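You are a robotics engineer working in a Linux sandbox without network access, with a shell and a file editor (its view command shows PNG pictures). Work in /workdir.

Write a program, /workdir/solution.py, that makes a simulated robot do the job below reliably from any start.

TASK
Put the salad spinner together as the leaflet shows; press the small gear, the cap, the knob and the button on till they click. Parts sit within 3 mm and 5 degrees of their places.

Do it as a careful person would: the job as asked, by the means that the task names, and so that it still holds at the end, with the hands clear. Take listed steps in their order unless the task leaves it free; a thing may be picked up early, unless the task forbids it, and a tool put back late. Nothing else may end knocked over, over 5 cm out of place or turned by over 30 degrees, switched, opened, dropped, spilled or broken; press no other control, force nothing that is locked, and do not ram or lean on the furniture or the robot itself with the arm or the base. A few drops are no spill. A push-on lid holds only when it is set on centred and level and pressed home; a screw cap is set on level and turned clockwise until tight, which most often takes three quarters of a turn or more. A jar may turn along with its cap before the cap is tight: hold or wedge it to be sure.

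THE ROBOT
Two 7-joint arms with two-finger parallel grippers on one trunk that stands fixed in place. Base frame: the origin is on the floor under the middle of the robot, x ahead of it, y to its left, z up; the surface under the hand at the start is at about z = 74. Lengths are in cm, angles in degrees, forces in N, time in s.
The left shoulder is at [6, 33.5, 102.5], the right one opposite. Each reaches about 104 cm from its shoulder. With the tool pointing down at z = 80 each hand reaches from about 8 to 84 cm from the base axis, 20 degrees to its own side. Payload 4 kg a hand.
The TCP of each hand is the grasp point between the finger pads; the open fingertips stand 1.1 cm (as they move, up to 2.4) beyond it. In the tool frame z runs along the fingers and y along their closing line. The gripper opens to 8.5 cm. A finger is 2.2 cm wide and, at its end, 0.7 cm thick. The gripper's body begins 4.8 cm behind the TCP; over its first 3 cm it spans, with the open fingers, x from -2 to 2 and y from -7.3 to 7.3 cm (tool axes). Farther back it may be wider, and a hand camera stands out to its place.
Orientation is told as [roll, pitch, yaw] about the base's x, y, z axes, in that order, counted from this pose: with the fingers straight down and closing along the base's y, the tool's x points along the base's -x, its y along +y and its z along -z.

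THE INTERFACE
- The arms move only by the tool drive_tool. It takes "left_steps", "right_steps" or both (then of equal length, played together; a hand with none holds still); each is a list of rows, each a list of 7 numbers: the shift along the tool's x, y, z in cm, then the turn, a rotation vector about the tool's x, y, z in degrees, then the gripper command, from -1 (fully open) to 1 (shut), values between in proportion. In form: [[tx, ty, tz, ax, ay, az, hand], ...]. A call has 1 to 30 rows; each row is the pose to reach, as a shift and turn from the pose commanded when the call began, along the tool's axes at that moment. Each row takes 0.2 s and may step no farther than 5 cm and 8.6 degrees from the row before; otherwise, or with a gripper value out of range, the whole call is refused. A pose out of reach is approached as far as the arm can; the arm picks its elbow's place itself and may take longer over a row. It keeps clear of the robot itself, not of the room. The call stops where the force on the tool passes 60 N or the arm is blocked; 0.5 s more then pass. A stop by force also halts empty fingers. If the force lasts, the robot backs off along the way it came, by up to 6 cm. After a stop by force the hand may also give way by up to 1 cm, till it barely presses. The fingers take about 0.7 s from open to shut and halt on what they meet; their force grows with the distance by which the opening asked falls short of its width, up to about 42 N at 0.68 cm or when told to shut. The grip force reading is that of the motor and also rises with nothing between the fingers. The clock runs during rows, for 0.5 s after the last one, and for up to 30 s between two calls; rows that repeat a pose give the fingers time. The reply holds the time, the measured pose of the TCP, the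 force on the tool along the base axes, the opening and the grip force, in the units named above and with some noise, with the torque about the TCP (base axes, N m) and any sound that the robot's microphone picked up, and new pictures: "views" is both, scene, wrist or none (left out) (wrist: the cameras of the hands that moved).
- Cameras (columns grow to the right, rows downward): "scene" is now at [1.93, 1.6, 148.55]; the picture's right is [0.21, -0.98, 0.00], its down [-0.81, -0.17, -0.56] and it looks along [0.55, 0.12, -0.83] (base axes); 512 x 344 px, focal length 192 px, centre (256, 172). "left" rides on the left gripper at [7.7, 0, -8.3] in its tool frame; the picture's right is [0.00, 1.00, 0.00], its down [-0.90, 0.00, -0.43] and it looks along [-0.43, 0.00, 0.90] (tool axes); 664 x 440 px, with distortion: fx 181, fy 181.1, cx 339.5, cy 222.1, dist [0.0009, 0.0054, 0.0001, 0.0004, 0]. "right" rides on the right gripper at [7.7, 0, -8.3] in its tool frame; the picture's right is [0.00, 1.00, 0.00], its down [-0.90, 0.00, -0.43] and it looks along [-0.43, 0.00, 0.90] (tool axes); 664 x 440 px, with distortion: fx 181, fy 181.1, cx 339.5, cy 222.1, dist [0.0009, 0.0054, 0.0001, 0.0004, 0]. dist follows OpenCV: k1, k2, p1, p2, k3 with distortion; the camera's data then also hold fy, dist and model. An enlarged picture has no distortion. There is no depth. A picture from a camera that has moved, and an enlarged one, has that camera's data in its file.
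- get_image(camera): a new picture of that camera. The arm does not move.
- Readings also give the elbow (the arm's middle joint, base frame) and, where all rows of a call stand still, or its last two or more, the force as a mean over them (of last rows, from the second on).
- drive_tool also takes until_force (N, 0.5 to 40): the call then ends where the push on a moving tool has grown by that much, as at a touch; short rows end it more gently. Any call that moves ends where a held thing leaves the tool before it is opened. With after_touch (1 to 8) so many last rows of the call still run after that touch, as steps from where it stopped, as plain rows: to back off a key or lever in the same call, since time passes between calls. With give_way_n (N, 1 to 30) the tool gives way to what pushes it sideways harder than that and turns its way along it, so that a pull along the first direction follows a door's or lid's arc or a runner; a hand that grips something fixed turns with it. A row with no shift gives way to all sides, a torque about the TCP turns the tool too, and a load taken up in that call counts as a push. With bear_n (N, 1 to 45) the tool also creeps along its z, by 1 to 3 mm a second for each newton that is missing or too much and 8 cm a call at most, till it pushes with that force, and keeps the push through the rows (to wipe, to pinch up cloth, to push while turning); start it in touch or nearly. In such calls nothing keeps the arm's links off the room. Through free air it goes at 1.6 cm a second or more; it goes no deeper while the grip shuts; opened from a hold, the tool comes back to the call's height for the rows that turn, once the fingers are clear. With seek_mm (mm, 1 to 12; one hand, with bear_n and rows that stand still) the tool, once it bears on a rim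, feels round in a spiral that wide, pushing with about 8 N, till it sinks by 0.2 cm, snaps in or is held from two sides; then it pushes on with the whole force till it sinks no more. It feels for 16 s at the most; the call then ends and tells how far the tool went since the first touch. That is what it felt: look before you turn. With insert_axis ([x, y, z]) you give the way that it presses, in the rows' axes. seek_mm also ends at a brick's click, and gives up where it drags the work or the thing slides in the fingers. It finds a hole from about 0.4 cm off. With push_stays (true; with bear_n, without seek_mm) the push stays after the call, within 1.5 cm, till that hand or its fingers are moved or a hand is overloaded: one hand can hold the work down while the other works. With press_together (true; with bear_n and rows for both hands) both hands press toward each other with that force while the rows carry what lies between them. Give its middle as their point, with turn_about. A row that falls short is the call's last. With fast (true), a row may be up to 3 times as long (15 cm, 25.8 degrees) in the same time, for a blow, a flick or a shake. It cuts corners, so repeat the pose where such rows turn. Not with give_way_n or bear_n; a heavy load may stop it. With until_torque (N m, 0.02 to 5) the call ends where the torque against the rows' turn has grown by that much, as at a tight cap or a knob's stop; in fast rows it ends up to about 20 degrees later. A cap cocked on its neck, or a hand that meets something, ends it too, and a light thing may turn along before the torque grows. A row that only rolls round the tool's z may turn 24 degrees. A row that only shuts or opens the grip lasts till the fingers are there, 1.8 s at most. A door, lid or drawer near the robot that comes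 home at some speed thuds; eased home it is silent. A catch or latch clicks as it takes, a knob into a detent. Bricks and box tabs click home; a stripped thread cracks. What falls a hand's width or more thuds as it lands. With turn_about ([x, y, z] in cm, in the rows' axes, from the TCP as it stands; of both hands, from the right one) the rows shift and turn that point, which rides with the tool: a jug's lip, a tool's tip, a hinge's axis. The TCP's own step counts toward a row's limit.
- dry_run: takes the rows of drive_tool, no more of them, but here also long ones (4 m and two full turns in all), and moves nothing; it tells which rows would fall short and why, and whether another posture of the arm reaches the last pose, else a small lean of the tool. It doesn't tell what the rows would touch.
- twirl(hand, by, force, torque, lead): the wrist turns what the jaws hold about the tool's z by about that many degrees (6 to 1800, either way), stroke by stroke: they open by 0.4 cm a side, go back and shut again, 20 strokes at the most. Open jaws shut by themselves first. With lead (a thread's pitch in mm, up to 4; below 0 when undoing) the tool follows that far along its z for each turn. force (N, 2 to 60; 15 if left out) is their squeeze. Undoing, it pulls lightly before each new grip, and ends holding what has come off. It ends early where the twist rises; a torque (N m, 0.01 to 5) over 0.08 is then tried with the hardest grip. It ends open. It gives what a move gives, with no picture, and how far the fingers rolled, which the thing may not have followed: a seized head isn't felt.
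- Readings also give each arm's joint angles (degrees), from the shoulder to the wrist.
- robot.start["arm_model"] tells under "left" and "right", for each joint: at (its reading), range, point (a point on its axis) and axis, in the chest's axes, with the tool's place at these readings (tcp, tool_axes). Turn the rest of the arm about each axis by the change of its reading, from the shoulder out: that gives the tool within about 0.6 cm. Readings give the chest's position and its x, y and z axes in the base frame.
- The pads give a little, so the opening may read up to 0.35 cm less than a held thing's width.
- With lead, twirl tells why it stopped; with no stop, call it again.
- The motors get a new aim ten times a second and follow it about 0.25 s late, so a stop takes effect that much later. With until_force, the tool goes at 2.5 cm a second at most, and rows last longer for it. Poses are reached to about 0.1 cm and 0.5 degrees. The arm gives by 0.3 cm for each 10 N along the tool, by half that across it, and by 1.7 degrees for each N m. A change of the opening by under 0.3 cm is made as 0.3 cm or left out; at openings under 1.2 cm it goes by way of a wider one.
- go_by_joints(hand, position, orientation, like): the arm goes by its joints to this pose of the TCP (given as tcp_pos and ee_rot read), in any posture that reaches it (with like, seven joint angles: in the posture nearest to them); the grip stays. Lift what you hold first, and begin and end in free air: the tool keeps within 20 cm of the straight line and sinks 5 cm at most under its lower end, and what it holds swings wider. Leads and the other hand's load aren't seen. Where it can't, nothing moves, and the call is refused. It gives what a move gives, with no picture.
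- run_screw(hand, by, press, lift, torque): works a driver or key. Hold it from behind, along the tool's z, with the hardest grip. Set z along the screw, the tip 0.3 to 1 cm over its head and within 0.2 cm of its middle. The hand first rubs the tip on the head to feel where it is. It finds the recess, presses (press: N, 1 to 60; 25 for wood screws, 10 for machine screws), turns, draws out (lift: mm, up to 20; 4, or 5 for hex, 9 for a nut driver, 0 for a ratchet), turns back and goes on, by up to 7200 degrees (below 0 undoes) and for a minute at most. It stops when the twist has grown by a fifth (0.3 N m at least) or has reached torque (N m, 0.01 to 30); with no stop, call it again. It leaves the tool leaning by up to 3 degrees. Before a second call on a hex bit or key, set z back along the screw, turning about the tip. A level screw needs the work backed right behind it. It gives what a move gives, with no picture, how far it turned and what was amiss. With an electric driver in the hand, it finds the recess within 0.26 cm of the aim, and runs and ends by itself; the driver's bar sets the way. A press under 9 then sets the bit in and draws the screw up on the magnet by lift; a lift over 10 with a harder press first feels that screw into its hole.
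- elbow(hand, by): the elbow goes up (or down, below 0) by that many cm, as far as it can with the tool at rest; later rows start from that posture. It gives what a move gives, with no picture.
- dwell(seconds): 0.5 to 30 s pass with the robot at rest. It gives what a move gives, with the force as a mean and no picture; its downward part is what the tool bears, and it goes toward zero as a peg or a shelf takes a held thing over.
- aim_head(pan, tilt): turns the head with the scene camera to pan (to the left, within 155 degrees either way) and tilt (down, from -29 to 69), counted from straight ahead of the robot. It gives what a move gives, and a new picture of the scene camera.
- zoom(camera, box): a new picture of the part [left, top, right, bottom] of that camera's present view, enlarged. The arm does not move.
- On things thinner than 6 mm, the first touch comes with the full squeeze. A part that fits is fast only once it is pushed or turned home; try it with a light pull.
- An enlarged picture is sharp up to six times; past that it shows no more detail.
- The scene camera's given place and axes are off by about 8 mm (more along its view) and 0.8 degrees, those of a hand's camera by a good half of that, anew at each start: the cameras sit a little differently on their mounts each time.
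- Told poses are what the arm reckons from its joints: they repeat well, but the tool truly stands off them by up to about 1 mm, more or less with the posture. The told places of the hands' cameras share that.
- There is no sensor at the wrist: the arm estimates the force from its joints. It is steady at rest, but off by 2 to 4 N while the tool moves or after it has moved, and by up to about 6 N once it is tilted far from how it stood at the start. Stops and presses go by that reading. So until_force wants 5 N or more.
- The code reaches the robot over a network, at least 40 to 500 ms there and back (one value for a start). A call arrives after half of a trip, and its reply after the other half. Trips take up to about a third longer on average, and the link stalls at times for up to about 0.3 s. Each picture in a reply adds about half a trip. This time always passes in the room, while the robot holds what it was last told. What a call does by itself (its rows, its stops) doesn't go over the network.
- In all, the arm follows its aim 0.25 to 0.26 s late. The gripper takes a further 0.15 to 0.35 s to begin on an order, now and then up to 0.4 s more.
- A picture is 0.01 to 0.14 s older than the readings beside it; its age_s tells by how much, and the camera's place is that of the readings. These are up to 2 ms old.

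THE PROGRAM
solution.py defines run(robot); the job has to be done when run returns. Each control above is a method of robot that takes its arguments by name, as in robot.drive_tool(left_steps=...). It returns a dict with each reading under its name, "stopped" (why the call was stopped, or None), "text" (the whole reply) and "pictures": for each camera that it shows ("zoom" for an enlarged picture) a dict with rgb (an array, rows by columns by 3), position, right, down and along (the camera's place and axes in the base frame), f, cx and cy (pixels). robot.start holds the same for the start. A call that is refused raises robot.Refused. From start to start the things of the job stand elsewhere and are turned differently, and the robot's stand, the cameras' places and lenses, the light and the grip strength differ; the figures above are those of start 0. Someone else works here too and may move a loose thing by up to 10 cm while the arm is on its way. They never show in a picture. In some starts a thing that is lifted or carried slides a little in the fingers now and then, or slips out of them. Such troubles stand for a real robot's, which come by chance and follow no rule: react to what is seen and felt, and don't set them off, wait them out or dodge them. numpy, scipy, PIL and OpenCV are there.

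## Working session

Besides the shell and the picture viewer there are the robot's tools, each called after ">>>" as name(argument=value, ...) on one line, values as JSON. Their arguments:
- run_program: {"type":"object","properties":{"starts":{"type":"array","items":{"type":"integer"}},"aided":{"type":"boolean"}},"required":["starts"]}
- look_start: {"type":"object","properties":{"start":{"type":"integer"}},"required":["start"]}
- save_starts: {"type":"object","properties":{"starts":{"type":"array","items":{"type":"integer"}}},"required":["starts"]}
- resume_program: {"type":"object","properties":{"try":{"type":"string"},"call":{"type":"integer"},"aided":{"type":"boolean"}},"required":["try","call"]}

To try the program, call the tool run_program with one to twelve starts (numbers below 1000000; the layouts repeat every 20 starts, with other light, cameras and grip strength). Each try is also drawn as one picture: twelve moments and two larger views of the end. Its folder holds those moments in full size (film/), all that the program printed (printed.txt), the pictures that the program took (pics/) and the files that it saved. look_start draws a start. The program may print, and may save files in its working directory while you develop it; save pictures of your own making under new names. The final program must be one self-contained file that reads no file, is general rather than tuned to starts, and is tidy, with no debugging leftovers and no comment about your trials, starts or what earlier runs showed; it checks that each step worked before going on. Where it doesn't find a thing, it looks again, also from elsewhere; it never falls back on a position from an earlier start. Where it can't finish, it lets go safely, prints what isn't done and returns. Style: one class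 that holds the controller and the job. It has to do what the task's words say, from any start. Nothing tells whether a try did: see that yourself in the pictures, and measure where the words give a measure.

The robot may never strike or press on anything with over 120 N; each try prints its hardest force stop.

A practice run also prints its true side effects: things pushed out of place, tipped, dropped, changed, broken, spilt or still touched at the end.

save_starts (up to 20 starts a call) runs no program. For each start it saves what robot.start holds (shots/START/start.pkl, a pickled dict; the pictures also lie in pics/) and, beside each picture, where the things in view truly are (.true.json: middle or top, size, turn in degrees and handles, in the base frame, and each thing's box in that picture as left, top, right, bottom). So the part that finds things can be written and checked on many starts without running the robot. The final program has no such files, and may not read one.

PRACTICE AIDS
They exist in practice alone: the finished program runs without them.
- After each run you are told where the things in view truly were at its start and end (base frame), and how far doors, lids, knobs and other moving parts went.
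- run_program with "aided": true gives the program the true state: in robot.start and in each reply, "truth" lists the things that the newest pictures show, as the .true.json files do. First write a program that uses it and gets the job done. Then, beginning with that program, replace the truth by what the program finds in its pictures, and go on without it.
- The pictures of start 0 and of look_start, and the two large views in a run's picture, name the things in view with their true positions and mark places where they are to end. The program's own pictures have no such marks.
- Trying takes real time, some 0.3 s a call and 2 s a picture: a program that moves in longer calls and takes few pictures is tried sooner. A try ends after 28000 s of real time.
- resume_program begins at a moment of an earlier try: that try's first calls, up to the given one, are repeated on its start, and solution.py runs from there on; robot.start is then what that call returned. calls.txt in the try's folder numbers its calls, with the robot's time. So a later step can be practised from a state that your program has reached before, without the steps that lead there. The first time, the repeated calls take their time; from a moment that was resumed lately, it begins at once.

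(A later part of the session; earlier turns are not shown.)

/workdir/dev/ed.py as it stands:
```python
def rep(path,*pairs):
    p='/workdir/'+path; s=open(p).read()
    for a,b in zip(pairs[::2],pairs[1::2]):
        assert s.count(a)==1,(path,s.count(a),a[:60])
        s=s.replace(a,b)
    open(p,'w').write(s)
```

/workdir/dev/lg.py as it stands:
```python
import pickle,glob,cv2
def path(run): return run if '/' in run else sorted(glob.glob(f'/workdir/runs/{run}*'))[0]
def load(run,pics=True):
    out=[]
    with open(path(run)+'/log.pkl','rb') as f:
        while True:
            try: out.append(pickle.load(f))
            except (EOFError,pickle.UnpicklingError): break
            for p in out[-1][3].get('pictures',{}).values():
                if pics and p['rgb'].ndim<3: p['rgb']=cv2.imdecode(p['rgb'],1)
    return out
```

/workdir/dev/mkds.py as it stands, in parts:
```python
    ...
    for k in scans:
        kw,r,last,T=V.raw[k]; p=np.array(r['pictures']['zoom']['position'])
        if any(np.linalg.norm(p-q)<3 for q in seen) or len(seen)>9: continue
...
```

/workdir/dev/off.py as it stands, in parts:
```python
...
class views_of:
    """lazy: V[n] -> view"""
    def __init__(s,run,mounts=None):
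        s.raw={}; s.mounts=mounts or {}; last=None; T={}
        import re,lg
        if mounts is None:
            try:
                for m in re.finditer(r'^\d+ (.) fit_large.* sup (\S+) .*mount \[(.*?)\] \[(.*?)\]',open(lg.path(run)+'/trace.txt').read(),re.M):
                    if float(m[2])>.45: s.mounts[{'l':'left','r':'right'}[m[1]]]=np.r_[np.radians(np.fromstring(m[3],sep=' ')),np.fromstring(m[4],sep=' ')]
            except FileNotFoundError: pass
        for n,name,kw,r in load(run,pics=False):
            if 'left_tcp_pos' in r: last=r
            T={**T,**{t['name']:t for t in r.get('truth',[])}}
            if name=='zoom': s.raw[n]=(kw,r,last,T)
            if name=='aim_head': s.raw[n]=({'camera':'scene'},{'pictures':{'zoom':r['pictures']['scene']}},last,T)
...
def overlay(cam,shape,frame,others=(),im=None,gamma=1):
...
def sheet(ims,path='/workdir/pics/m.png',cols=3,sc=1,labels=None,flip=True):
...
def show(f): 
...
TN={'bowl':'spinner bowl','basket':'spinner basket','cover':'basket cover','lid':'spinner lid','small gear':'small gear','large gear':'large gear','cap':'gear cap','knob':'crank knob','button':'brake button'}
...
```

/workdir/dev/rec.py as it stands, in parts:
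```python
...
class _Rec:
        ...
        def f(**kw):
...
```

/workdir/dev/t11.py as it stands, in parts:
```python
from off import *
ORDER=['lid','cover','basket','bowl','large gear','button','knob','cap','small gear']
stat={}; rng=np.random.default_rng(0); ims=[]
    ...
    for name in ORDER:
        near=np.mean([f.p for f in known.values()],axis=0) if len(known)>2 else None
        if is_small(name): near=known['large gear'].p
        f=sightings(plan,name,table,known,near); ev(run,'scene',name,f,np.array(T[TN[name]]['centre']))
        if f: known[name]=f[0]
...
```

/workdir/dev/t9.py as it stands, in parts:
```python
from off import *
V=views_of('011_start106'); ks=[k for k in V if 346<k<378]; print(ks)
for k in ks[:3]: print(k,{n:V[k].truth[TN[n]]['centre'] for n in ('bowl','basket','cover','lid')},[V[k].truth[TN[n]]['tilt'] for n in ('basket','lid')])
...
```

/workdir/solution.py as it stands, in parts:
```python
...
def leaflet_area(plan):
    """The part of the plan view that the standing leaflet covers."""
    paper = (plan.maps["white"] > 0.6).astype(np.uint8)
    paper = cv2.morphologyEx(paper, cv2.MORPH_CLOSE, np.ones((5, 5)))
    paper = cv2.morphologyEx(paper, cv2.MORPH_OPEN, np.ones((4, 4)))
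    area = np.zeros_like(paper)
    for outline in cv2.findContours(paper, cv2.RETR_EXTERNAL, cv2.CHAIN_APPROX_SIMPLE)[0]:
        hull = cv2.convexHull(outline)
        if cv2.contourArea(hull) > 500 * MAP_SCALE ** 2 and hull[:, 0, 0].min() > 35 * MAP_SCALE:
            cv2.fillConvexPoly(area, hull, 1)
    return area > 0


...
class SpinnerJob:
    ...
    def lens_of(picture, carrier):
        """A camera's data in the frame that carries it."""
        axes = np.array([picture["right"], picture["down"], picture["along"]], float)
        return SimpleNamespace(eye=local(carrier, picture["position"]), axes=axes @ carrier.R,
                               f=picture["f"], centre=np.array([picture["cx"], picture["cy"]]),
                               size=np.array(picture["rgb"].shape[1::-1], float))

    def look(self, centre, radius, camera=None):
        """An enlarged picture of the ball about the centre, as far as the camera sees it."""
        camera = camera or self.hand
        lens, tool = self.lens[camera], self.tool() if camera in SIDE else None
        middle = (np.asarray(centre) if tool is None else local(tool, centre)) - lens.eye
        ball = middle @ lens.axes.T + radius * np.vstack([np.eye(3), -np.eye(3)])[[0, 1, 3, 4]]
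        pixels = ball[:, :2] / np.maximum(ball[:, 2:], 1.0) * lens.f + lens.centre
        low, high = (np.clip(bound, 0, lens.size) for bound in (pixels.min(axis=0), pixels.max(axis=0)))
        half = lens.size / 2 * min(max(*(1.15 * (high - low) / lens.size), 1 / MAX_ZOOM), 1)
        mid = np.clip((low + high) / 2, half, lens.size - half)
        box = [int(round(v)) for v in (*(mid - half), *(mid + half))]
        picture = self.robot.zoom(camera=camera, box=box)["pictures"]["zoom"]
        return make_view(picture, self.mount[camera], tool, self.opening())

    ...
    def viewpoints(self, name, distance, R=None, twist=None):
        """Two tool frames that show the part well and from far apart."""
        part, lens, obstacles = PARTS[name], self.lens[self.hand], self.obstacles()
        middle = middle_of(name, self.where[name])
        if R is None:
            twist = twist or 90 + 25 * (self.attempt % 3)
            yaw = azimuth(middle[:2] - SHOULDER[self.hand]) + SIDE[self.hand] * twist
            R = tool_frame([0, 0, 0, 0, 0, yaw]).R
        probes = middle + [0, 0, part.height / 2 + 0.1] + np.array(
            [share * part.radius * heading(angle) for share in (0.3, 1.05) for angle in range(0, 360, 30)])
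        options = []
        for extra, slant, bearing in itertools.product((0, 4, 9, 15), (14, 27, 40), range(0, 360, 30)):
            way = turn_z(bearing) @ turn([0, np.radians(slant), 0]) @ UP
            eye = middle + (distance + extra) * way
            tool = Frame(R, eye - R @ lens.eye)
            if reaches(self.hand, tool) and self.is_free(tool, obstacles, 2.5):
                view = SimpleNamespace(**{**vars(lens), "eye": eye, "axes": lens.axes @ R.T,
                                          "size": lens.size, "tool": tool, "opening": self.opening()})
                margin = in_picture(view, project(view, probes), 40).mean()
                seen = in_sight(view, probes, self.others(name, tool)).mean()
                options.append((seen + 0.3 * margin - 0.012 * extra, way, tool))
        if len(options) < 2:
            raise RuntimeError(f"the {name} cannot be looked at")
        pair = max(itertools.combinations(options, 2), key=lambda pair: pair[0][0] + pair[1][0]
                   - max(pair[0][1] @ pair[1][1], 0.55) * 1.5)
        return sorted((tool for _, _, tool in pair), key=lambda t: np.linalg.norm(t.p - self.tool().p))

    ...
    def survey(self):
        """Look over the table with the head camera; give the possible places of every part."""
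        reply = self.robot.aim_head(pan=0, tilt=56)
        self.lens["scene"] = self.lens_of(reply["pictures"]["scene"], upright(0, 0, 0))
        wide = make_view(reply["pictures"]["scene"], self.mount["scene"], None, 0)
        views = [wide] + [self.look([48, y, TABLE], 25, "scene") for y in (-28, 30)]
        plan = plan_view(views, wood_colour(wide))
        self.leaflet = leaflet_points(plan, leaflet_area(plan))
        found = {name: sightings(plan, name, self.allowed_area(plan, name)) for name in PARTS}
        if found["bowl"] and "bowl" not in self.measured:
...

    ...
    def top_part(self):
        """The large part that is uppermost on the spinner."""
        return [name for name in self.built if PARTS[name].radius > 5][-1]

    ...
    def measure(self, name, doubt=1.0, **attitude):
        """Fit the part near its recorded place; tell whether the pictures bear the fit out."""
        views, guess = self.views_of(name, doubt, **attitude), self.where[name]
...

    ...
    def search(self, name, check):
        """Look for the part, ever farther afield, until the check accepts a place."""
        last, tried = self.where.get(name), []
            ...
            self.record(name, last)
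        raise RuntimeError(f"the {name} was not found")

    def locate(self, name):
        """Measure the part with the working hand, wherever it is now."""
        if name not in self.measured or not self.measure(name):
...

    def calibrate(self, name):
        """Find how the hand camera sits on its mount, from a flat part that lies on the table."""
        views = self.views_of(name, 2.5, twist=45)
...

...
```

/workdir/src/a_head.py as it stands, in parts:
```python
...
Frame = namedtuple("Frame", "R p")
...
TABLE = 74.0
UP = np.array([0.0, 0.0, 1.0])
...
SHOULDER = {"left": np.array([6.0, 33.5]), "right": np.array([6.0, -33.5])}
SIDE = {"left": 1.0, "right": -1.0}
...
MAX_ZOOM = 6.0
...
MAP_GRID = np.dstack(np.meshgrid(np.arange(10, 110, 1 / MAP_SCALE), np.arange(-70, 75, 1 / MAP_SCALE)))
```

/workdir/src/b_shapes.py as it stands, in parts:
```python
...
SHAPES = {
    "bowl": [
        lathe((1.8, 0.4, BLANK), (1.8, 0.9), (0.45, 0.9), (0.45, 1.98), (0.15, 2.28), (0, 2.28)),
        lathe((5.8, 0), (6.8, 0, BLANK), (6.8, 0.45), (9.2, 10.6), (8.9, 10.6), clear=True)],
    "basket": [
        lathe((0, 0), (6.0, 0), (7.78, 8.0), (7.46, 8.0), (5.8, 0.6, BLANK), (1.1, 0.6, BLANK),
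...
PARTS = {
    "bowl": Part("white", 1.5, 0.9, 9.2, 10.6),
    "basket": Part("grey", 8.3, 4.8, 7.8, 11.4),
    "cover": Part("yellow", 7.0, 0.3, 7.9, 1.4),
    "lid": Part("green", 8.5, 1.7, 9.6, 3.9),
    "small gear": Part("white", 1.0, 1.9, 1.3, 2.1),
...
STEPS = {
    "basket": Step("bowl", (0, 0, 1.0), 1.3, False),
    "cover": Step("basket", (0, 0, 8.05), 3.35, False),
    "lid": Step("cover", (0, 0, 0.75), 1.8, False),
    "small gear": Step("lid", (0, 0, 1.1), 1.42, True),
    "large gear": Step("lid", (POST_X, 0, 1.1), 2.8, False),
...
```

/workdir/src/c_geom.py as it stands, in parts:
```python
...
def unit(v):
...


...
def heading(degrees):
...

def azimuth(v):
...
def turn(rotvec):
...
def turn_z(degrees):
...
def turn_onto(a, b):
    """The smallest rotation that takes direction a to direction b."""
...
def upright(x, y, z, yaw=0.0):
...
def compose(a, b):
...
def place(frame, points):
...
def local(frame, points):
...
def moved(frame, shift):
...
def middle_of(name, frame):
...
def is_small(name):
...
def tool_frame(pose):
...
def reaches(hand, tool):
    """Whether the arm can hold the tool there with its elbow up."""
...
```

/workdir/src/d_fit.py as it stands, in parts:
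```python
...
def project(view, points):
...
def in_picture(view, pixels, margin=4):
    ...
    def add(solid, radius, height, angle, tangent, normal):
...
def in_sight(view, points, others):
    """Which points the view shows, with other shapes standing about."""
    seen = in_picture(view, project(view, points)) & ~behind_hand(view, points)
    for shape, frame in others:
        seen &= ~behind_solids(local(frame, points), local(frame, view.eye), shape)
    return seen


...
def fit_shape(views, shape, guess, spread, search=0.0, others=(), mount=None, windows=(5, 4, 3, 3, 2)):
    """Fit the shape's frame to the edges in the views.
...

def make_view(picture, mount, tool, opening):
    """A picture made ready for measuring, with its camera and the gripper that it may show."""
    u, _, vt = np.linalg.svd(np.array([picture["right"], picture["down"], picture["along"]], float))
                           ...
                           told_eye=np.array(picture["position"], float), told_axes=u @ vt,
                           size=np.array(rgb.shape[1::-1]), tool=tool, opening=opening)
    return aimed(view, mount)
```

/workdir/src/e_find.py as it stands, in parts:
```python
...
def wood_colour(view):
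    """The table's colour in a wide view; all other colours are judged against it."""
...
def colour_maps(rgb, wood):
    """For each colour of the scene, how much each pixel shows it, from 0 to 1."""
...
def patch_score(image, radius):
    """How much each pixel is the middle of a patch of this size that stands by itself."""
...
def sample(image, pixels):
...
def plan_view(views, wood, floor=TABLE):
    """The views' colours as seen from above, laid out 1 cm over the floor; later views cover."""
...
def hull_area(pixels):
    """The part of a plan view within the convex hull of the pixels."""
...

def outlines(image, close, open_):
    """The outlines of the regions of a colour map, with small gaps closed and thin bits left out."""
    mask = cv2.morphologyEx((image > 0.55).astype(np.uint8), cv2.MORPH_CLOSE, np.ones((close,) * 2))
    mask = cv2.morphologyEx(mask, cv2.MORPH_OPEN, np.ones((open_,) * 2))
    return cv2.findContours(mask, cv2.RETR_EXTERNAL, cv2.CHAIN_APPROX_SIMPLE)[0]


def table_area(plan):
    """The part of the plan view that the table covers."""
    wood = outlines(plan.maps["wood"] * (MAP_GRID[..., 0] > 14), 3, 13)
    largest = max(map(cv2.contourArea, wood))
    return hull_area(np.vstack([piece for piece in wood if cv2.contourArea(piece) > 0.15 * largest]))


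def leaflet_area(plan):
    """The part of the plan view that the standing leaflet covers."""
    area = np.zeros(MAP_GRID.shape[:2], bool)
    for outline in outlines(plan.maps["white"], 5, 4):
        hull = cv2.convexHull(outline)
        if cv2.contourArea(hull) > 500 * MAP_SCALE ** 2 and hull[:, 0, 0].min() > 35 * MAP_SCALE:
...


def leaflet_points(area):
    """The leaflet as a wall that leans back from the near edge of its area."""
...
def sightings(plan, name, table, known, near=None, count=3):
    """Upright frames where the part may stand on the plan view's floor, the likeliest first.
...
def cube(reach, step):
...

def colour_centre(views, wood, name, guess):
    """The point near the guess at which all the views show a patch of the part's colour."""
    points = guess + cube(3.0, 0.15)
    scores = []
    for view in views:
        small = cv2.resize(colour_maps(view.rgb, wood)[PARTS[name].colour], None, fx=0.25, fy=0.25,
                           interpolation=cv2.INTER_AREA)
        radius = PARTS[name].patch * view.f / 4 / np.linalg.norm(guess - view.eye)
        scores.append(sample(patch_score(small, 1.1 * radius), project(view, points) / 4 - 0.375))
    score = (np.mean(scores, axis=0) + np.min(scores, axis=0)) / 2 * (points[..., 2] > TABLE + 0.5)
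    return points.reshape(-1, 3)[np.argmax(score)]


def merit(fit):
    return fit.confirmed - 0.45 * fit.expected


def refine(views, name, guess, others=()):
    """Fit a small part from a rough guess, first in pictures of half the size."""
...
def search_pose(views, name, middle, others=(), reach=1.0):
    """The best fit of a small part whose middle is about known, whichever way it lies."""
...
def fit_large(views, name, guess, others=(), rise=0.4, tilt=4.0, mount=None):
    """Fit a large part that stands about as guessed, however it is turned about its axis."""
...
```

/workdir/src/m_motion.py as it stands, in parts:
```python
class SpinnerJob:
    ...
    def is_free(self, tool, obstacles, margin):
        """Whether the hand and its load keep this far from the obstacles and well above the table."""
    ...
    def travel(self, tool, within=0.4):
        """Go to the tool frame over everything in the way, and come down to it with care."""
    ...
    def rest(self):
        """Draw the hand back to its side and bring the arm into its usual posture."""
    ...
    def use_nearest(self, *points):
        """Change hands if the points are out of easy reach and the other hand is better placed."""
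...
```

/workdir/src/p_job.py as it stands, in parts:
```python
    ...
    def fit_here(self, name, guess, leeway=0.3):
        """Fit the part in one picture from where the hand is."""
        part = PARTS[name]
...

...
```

View /workdir/pics/m.png

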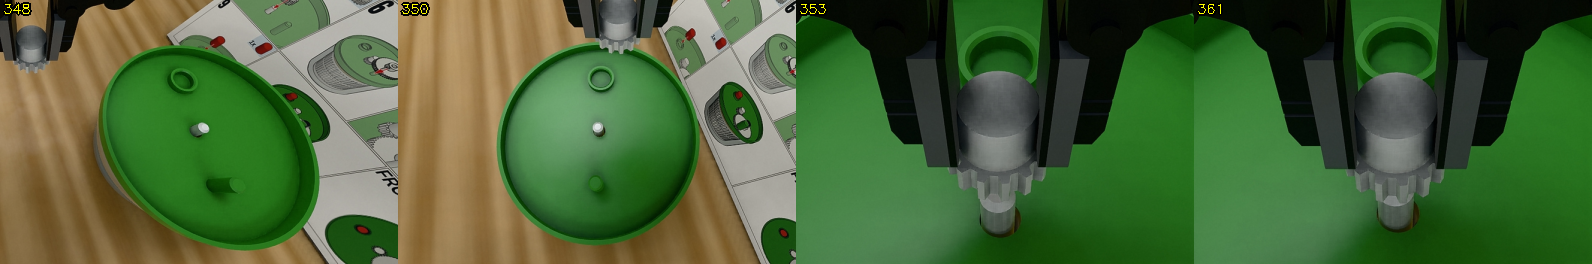

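```bash
cd /workdir/dev && python3 - <<'E'
from ed import rep
# ---- finder
rep('src/e_find.py','''    """The part of the plan view that the table covers."""
    wood = outlines(plan.maps["wood"] * (MAP_GRID[..., 0] > 14), 3, 13)
    largest = max(map(cv2.contourArea, wood))
    return hull_area(np.vstack([piece for piece in wood if cv2.contourArea(piece) > 0.15 * largest]))''',
'''    """The part of the plan view that the table covers."""
    spans = []
    for share in plan.maps["wood"].mean(axis=1), plan.maps["wood"].mean(axis=0):
        wooden = share > 0.45 * share.max()
        spans.append(np.logical_or.accumulate(wooden) & np.logical_or.accumulate(wooden[::-1])[::-1])
    return np.outer(*spans)''',
'''def outlines(image, close, open_):
    """The outlines of the regions of a colour map, with small gaps closed and thin bits left out."""
    mask = cv2.morphologyEx((image > 0.55).astype(np.uint8), cv2.MORPH_CLOSE, np.ones((close,) * 2))
    mask = cv2.morphologyEx(mask, cv2.MORPH_OPEN, np.ones((open_,) * 2))
    return cv2.findContours(mask, cv2.RETR_EXTERNAL, cv2.CHAIN_APPROX_SIMPLE)[0]


''','',
'''    area = np.zeros(MAP_GRID.shape[:2], bool)
    for outline in outlines(plan.maps["white"], 5, 4):
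''','''    paper = (plan.maps["white"] > 0.6).astype(np.uint8)
    paper = cv2.morphologyEx(paper, cv2.MORPH_CLOSE, np.ones((5, 5)))
    paper = cv2.morphologyEx(paper, cv2.MORPH_OPEN, np.ones((4, 4)))
    area = np.zeros(paper.shape, bool)
    for outline in cv2.findContours(paper, cv2.RETR_EXTERNAL, cv2.CHAIN_APPROX_SIMPLE)[0]:
''')
s=open('/workdir/src/e_find.py').read()
a=s.index('def colour_centre'); b=s.index('def merit')
s=s[:a]+'''def colour_centre(views, wood, name, guess):
    """The point near the guess at which all the views show a patch of the part's colour."""
    offsets, scores = cube(3.6, 0.15), []
    grid = np.dstack(np.meshgrid(np.arange(-90, 91), np.arange(-90, 91))) / 10
    for view in views:
        facing = turn_onto(UP, view.eye - guess)
        colour = colour_maps(view.rgb, wood)[PARTS[name].colour]
        image = sample(colour, project(view, guess + grid @ facing[:, :2].T))
        q, distance = offsets @ facing, np.linalg.norm(view.eye - guess)
        pixels = 90 + 10 * q[..., :2] * distance / (distance - q[..., 2:])
        scores.append(sample(patch_score(image, 11 * PARTS[name].patch), pixels))
    score = (np.mean(scores, axis=0) + np.min(scores, axis=0)) * (guess[2] + offsets[..., 2] > TABLE + 0.5)
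    return guess + offsets.reshape(-1, 3)[np.argmax(score)]


'''+s[b:]
open('/workdir/src/e_find.py','w').write(s)
rep('src/d_fit.py','''    for shape, frame in others:
        seen &=''','''    for shape, frame in (*others, *view.load):
        seen &=''',
'''def make_view(picture, mount, tool, opening):
    """A picture made ready for measuring, with its camera and the gripper that it may show."""''',
'''def make_view(picture, mount, tool=None, opening=0.0, load=()):
    """A picture made ready for measuring, with the gripper and its load that may be in the way."""''',
'tool=tool, opening=opening)\n    return aimed','tool=tool, opening=opening, load=load)\n    return aimed')
rep('dev/t11.py',"ORDER=['lid','cover','basket','bowl','large gear','button','knob','cap','small gear']","ORDER=['lid','cover','basket','bowl','knob','button','cap','large gear','small gear']",
"        near=np.mean([f.p for f in known.values()],axis=0) if len(known)>2 else None\n        if is_small(name): near=known['large gear'].p\n","        sm=[f.p for n,f in known.items() if is_small(n)]; near=np.median(sm,axis=0) if sm else None\n")
E
timeout 550 python3 t11.py
cat > t12.py <<'E'
# colour_centre + search_pose on all logged small-part measurements
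from off import *
import glob,re
res=[]
for run in sorted(glob.glob('/workdir/runs/01[01]_*')):
    V=views_of(run); ks=list(V); tr=open(run+'/trace.txt').read(); wood={}
    for m in re.finditer(r'^(\d+) (.) scan',tr,re.M):
        if m[2] not in wood: wood[m[2]]=wood_colour(V[int(m[1])])
    seen=set()
    for m in re.finditer(r'^(\d+) (.) search_pose (.*?) \[(.*?)\] .*sup (\S+)',tr,re.M):
        k=int(m[1]); name=m[3]; c=np.array(V.raw[k][3][TN[name]]['centre'])
        if (name,m[2],tuple(c.round())) in seen: continue
        views=[V[ks[ks.index(k)-1]],V[k]]
        if not all(in_picture(v,project(v,c),70) for v in views): continue
        seen.add((name,m[2],tuple(c.round())))
        e=[np.linalg.norm(colour_centre(views,wood[m[2]],name,np.array([*c[:2]+2.5*heading(a)[:2],75.2]))-c) for a in (0,120,240)]
        res.append(max(e))
        if max(e)>.6: print(run[-8:],k,name,m[5],np.round(e,2))
print(len(res),np.percentile(res,[50,90,100]).round(2))
E
time timeout 500 python3 t12.py
```

```text
start104:48 bowl [63.8 -0.5] [([67.0, -5.0], 0.52), ([64.0, -1.0], 0.52), ([82.0, 23.0], 0.29)]
start110:279 small gear [ 36.  -20.6] [([33.0, -29.0], 0.65), ([36.0, -21.0], 0.41), ([33.0, -13.0], 0.38)]
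start203:20 bowl [57.7 -5.3] [([77.0, -7.0], 0.55), ([77.0, 1.0], 0.48), ([76.0, -14.0], 0.4)]
('hand', 'basket') 16 true [0.71 0.75 0.79] false/true [0.48 0.56 0.64] err 2.2
('hand', 'bowl') 16 true [0.   0.31 0.74] false/true [  0.58   0.91 548.14] err 3.8
('hand', 'button') 44 true [0.66 0.81 0.9 ] false/true [0. 0. 0.] err 1.0
('hand', 'cap') 34 true [0.79 0.91 0.97] false/true [0.73 0.85 0.97] err 0.9
('hand', 'cover') 27 true [0.46 0.61 0.95] false/true [0. 0. 0.] err 1.3
('hand', 'knob') 46 true [0.83 0.86 0.92] false/true [0. 0. 0.] err 1.0
('hand', 'large gear') 44 true [0.45 0.69 0.79] false/true [0.   0.   0.52] err 1.0
('hand', 'lid') 26 true [0.93 0.97 0.98] false/true [0. 0. 0.] err 2.0
('hand', 'small gear') 35 true [0.41 0.59 0.84] false/true [0.41 0.8  1.58] err 0.9
('scene', 'basket') 19 true [0.86 0.92 0.94] false/true [0.68 0.72 0.77] err 4.2
('scene', 'bowl') 19 true [0.84 0.88 0.91] false/true [0.55 0.75 0.95] err 2.6
('scene', 'button') 19 true [0.86 0.86 0.91] false/true [0. 0. 0.] err 2.7
('scene', 'cap') 19 true [0.77 0.87 0.95] false/true [0. 0. 0.] err 2.4
('scene', 'cover') 19 true [0.88 0.92 0.97] false/true [0. 0. 0.] err 2.6
('scene', 'knob') 19 true [0.4  0.9  0.94] false/true [0.  0.  0.6] err 2.7
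('scene', 'large gear') 19 true [0.69 0.77 0.8 ] false/true [0. 0. 0.] err 3.0
('scene', 'lid') 19 true [0.98 0.98 1.  ] false/true [0. 0. 0.] err 3.1
('scene', 'small gear') 19 true [0.68 0.76 0.87] false/true [0.47 0.56 0.61] err 2.4
0_start0 182 small gear 0.85 [0.85 0.71 0.7 ]
start104 295 cap 0.86 [0.8  0.29 0.55]
start106 320 small gear 0.79 [0.78 0.95 0.59]
start107 197 small gear 0.79 [0.92 0.59 0.81]
start107 296 cap 0.89 [0.72 0.55 0.56]
start110 358 small gear 0.82 [0.72 0.71 0.71]
start110 384 small gear 0.65 [1.03 1.05 1.04]
27 [0.53 0.88 1.05]
real	0m6.288s
user	0m6.086s
sys	0m0.444s
```

```bash
cd /workdir && cat > src/n_seeing.py <<'E'

    # -------------------------------------------------------------------------------- cameras
    @staticmethod
    def lens_of(picture, carrier):
        """A camera's data in the frame that carries it."""
        axes = np.array([picture["right"], picture["down"], picture["along"]], float)
        return SimpleNamespace(eye=local(carrier, picture["position"]), axes=axes @ carrier.R,
                               f=picture["f"], centre=np.array([picture["cx"], picture["cy"]]),
                               size=np.array(picture["rgb"].shape[1::-1], float))

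    def load_at(self, tool):
        """The shape and frame of what the hand holds, with the tool in this frame."""
        return [(SHAPES[self.held.name], compose(tool, self.held.frame))] if self.held else []

    def look(self, centre, radius, camera=None):
        """An enlarged picture of the ball about the centre, as far as the camera sees it."""
        camera = camera or self.hand
        lens, tool = self.lens[camera], self.tool() if camera in SIDE else None
        middle = (np.asarray(centre) if tool is None else local(tool, centre)) - lens.eye
        ball = middle @ lens.axes.T + radius * np.array([[1, 0, 0], [0, 1, 0], [-1, 0, 0], [0, -1, 0]])
        pixels = np.clip(ball[:, :2] / np.maximum(ball[:, 2:], 1.0) * lens.f + lens.centre, 0, lens.size)
        low, high = pixels.min(axis=0), pixels.max(axis=0)
        half = lens.size / 2 * min(max(*(1.15 * (high - low) / lens.size), 1 / MAX_ZOOM), 1)
        mid = np.clip((low + high) / 2, half, lens.size - half)
        box = [int(round(v)) for v in (*(mid - half), *(mid + half))]
        picture = self.robot.zoom(camera=camera, box=box)["pictures"]["zoom"]
        return make_view(picture, self.mount[camera], tool, self.opening(), self.load_at(self.tool()))

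    def others(self, name):
        """The shapes and frames of the measured parts that may hide some of this one."""
        return [(SHAPES[other], frame) for other, frame in self.standing(name).items()
                if other in self.measured and np.linalg.norm(frame.p - self.where[name].p) < 25]

    def viewpoints(self, name, distance, R=None, twist=None):
        """Two tool frames that show the part well and from far apart."""
        part, lens, middle = PARTS[name], self.lens[self.hand], middle_of(name, self.where[name])
        obstacles, others = self.obstacles(), self.others(name)
        if R is None:
            twist = twist or (90, 125, 55, 160)[self.attempt % 4]
            yaw = azimuth(middle[:2] - SHOULDER[self.hand]) + SIDE[self.hand] * twist
            R = tool_frame([0, 0, 0, 0, 0, yaw]).R
        probes = middle + (part.height / 2 + 0.1) * UP + np.array(
            [share * part.radius * heading(angle) for share in (0.3, 1.05) for angle in range(0, 360, 30)])
        options = []
        for extra, slant, bearing in itertools.product((0, 4, 9, 15), (14, 27, 40), range(0, 360, 30)):
            way = turn_z(bearing) @ turn([0, np.radians(slant), 0]) @ UP
            eye = middle + (distance + extra) * way
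            tool = Frame(R, eye - R @ lens.eye)
            if reaches(self.hand, tool) and self.is_free(tool, obstacles, 2.5):
                view = SimpleNamespace(**{**vars(lens), "eye": eye, "axes": lens.axes @ R.T}, tool=tool,
                                       opening=self.opening(), load=self.load_at(tool))
                margin = in_picture(view, project(view, probes), 40).mean()
                seen = in_sight(view, probes, others).mean()
                options.append((seen + 0.3 * margin - 0.012 * extra, way, tool))
        if len(options) < 2:
            return []
        pair = max(itertools.combinations(options, 2), key=lambda pair: pair[0][0] + pair[1][0]
                   - max(pair[0][1] @ pair[1][1], 0.55) * 1.5)
        return sorted((tool for _, _, tool in pair), key=lambda t: np.linalg.norm(t.p - self.tool().p))

    def views_of(self, name, doubt, distance=None, **attitude):
        """Two pictures of the part, whose place is known within the doubt; none if it is too far."""
        part, views = PARTS[name], []
        radius = np.hypot(part.radius, part.height / 2)
        for tool in self.viewpoints(name, distance or 16 + 1.1 * radius, **attitude):
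            self.travel(tool, within=1.0)
            views.append(self.look(middle_of(name, self.where[name]), radius + doubt))
        return views

    # ---------------------------------------------------------------------------------- finding
    def survey(self):
        """Look over the table with the head camera; give the possible places of every part."""
        self.rest()
        picture = self.robot.aim_head(pan=0, tilt=56)["pictures"]["scene"]
        self.lens["scene"] = self.lens_of(picture, upright(0, 0, 0))
        wide = make_view(picture, self.mount["scene"])
        views = [wide] + [self.look([48, y, TABLE], 25, "scene") for y in (-28, 30)]
        plan = plan_view(views, wood_colour(wide))
        leaflet = leaflet_area(plan)
        self.leaflet, self.table = leaflet_points(leaflet), table_area(plan) & ~leaflet
        found = {}
        for name in SURVEY_ORDER:
            small = [frames[0].p for other, frames in found.items() if frames and is_small(other)]
            near = np.median(small, axis=0) if small else None
            found[name] = sightings(plan, name, self.table, self.where, near)
            if name == "bowl" and len(found[name]) > 1 and not self.built:
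                view = self.look(np.mean([frame.p for frame in found[name]], axis=0), 25, "scene")
                found[name].sort(key=lambda frame: -merit(fit_large([view], "bowl", frame)))
            if found[name] and name not in self.measured and name not in self.built:
                self.where[name] = found[name][0]
        return found

    def scan(self, point):
        """Look down on the table about the point with the hand camera."""
        outward = point[:2] - SHOULDER[self.hand]
        span, yaw = np.linalg.norm(outward), azimuth(outward) + SIDE[self.hand] * 90
        R = tool_frame([0, 0, 0, 0, 0, yaw]).R
        eye = np.array([*SHOULDER[self.hand] + np.clip(span, 34, 60) * unit(outward), TABLE + 29])
        tool, obstacles = Frame(R, eye - R @ self.lens[self.hand].eye), self.obstacles()
        while not self.is_free(tool, obstacles, 3.0) and tool.p[2] < 112:
            tool = moved(tool, UP)
        self.travel(tool, within=1.0)
        view = self.look([*point[:2], TABLE], 20)
        self.wood.setdefault(self.hand, wood_colour(view))
        return view

    def places_in(self, view, name, point):
        """Where the view suggests that the part is, on the table or on top of the spinner."""
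        wood, known = self.wood[self.hand], self.standing(name)
        if name in self.built:
            return sightings(plan_view([view], wood, self.where[name].p[2]), name, self.table, {}, point)
        found = sightings(plan_view([view], wood), name, self.table, known, point)
        if self.built:
            top = self.where[self.top_part()]
            plan = plan_view([view], wood, top.p[2] + 1)
            spinner = np.linalg.norm(MAP_GRID - top.p[:2], axis=2) < PARTS["lid"].radius
            above = [frame for frame in sightings(plan, name, spinner, known)
                     if np.linalg.norm(frame.p - top.p) < PARTS["lid"].radius]
            found = above + found if np.linalg.norm((point - top.p)[:2]) < 10 else found + above
        return found

    def points_to_search(self, name):
        if name in self.where:
            yield self.where[name].p
        for frame in self.survey()[name]:
            yield frame.p
        for y, x in itertools.product((-32, -6, 20, 44), (34, 60)):
            yield np.array([x, y, TABLE])

    def search(self, name, check, any_hand=True):
        """Look for the part, ever farther afield, until the check accepts a place."""
        last, tried = dict(self.where), []
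        for point in self.points_to_search(name):
            if any_hand:
                self.use_nearest(point)
            for frame in self.places_in(self.scan(point), name, point):
                if sum(np.linalg.norm(frame.p - other.p) < 2 for other in tried) < 1 + (len(tried) < 2):
                    tried.append(frame)
                    self.suppose(name, frame)
                    if check(name):
                        return
                    self.where.update(last)
        raise RuntimeError(f"the {name} was not found")

    def locate(self, name):
        """Measure the part with the working hand, wherever it is now."""
        if name not in self.where or not self.measure(name):
            self.measured.discard(name)
            self.search(name, self.measure)

    def calibrate(self, name):
        """Find how the hand camera sits on its mount, from a flat part that lies on the table."""
        views = self.views_of(name, 2.5, twist=45)
        views += self.views_of(name, 2.5, distance=20, twist=135)
        views += self.views_of(name, 2.5, twist=225)
        if len(views) < 4:
            return False
        fit = fit_large(views, name, self.where[name], rise=1e-3, tilt=0.01, mount=np.zeros(6))
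        if fit.support < 0.45:
            return False
        self.mount[self.hand] = fit.mount
        self.record(name, fit.frame)
        return True

    # -------------------------------------------------------------------------------- measuring
    def top_part(self):
        """The large part that is uppermost on the spinner."""
        return [name for name in self.built if PARTS[name].radius > 5][-1]

    def suppose(self, name, frame):
        """Take the part to be in this frame; the parts built together with it move along."""
        if name in self.built:
            shift = (frame.p - self.where[name].p) * [1, 1, 0]
            self.where.update({other: moved(self.where[other], shift) for other in self.built})
        self.where[name] = frame

    def record(self, name, frame):
        self.suppose(name, frame)
        self.measured.add(name)

    def measure(self, name):
        """Fit the part near its recorded place; tell whether the pictures bear the fit out."""
        views, guess = self.views_of(name, 1.5 if name in self.measured else 3.0), self.where[name]
        if not views:
            return False
        others = self.others(name)
        if is_small(name):
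            middle = middle_of(name, guess)
            fit = refine(views, name, guess, others)
            if name not in self.measured or not is_sound(fit, 0.7):
                centres = middle, colour_centre(views, self.wood[self.hand], name, middle)
                fit = max((search_pose(views, name, centre, others) for centre in centres), key=merit)
        else:
            fit = fit_large(views, name, guess, others, rise=0.005 if name == "bowl" else 0.4)
        if is_sound(fit):
            self.record(name, fit.frame)
        return is_sound(fit)

    def measure_base(self, name, **attitude):
        """Measure the built part that this one goes on; tell whether the spinner was there."""
        base, top = STEPS[name].base, self.top_part()
        views = self.views_of(top if base in self.built[:self.built.index(top)] else base, 1.5, **attitude)
        if not views:
            return False
        frame = self.where[top]
        spinner = [SimpleNamespace(**{**vars(solid), "at": local(frame, place(self.where[part], solid.at))})
                   for part in self.built[self.built.index(top):] for solid in SHAPES[part]]
        whole = fit_shape(views, spinner, frame, (1, 1, 0.2, 1, 3), 1.2)
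        if not is_sound(whole):
            return False
        self.record(top, whole.frame)
        fit = fit_shape(views, SHAPES[base], self.where[base], (0.2, 0.2, 0.2, 1, 5),
                        others=self.others(base), windows=(7, 5, 4, 3, 2))
        if is_sound(fit):
            self.where[base] = fit.frame
        return True

    def fit_here(self, name, guess, leeway=0.3):
        """Fit the part in one picture from where the hand is."""
        part = PARTS[name]
        view = self.look(middle_of(name, guess), np.hypot(part.radius, part.height / 2) + 0.8)
        view.load = []
        fits = [fit_shape([view], SHAPES[name], guess, (k * leeway,) * 3 + (12 * k * leeway,) * 2,
                          k * leeway, self.others(name), windows=(9, 7, 5, 4, 3, 2)) for k in (0.5, 3)]
        return fits[merit(fits[1]) > merit(fits[0]) + 0.05 * fits[0].expected]
E
cd dev; cat > t13.py <<'E'
# base measurement offline
from off import *
import re
def state(run,k,yaws):
    V=views_of(run); T=V.raw[k][3]
    return V,{n:upright(*T[TN[n]]['centre'][:2],T[TN[n]]['centre'][2]-PARTS[n].height/2,yaws.get(n,0)) for n in PARTS}
def test(run,ks,built,base,yaws,off):
    V,W=state(run,ks[0],yaws); views=[V[k] for k in ks]; top='lid'; T=dict(W)
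    W={n:moved(f,np.array(off)) for n,f in W.items()}
    sp=[SimpleNamespace(**{**vars(s),'at':local(W[top],place(W[p],s.at))}) for p in built[built.index(top):] for s in SHAPES[p]]
    w=fit_shape(views,sp,W[top],(1,1,.2,1,3),1.2); print(run,ks,'whole',show(w),(w.frame.p-T[top].p).round(2))
    sh=(w.frame.p-W[top].p)*[1,1,0]; W={n:moved(f,sh) for n,f in W.items()}; W[top]=w.frame
    f=fit_shape(views,SHAPES[base],W[base],(.2,.2,.2,1,5),others=[(SHAPES[n],W[n]) for n in built if n!=base],windows=(7,5,4,3,2))
    print('   ',base,show(f),(f.frame.p-T[base].p).round(2),'top',place(f.frame,[0,0,PARTS[base].height]).round(2))
    return [overlay(c,SHAPES[base],f.frame,[(SHAPES[n],W[n]) for n in built if n!=base]) for c in f.cameras]
B=['bowl','basket','cover','lid','small gear','large gear','cap']
ims=[]
for off in ([0,0,0],[.5,-.6,.1]):
    a=test('011_start107',(419,422),B,'large gear',{'lid':-122,'large gear':178},off)
    b=test('011_start106',(348,350),B[:4],'basket',{'lid':-107},off)
sheet(a+b,cols=4,sc=.6)
E
python3 t13.py; grep -E "fit_large (lid|large)" ../runs/011_start107*/trace.txt | sed -n 2,9p | cut -c1-120
```

```text
011_start107 (419, 422) whole p=[50.723 10.161 83.729] tilt=0.68 az=71 yaw=-122.1 sup=0.62 382/590 strain=0.025 [-0.08 -0.04 -0.12]
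    large gear p=[48.409  5.677 84.906] tilt=0.68 az=11 yaw=177.6 sup=0.35 69/172 strain=0.013 [-0.09 -0.02 -0.04] top [48.44  5.68 87.21]
011_start106 (348, 350) whole p=[63.695 15.695 83.771] tilt=0.08 az=-151 yaw=-107.1 sup=0.86 792/913 strain=0.010 [-0.01 -0.   -0.08]
    basket p=[63.613 15.761 74.95 ] tilt=0.13 az=1 yaw=0.0 sup=0.77 50/60 strain=0.009 [-0.09 -0.04 -0.05] top [63.64 15.76 86.35]
011_start107 (419, 422) whole p=[50.724 10.161 83.733] tilt=0.66 az=71 yaw=-122.1 sup=0.62 382/590 strain=0.025 [-0.08 -0.04 -0.12]
    large gear p=[48.379  5.743 84.941] tilt=2.24 az=-37 yaw=-178.4 sup=0.35 86/175 strain=0.011 [-0.12  0.04 -0.01] top [48.45  5.69 87.24]
011_start106 (348, 350) whole p=[63.695 15.695 83.773] tilt=0.08 az=-150 yaw=-107.1 sup=0.86 793/913 strain=0.010 [-0.01 -0.01 -0.08]
    basket p=[63.611 15.76  74.961] tilt=0.12 az=2 yaw=0.0 sup=0.81 50/59 strain=0.008 [-0.09 -0.04 -0.04] top [63.63 15.76 86.36]
155 l fit_large lid [ 50.15 -13.64  73.94] t0.1 y-94 sup 0.87 773/884 st0.01 err [-0.05 -0.04 -0.01] T0 
188 l fit_large lid [50.69 10.24 83.75] t0.0 y-118 sup 0.89 822/919 st0.01 err [-0.11 -0.06 -0.1 ] T0 
219 l fit_large lid [50.69 10.25 83.79] t0.1 y-118 sup 0.88 844/951 st0.02 err [-0.11 -0.05 -0.06] T0 
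257 l fit_large large gear [ 33.53 -24.01  74.63] t0.1 y-14 sup 0.83 183/215 st0.02 err [-0.07 -0.01 -0.02] T0 
272 l fit_large lid [50.64 10.27 83.82] t0.1 y-118 sup 0.86 712/807 st0.01 err [-0.16  0.07 -0.03] T0 
287 l fit_large large gear [48.37  5.79 84.9 ] t0.3 y-177 sup 0.73 172/216 st0.01 err [-0.12 -0.02 -0.05] T0 
312 l fit_large large gear [48.37  5.77 84.91] t0.2 y-177 sup 0.76 162/209 st0.02 err [-0.12 -0.02 -0.04] T0 
422 l fit_large large gear [48.21  5.87 86.08] t3.7 y-150 sup 0.20 52/192 st0.01 err [-0.26  0.11  1.13] T0 
```

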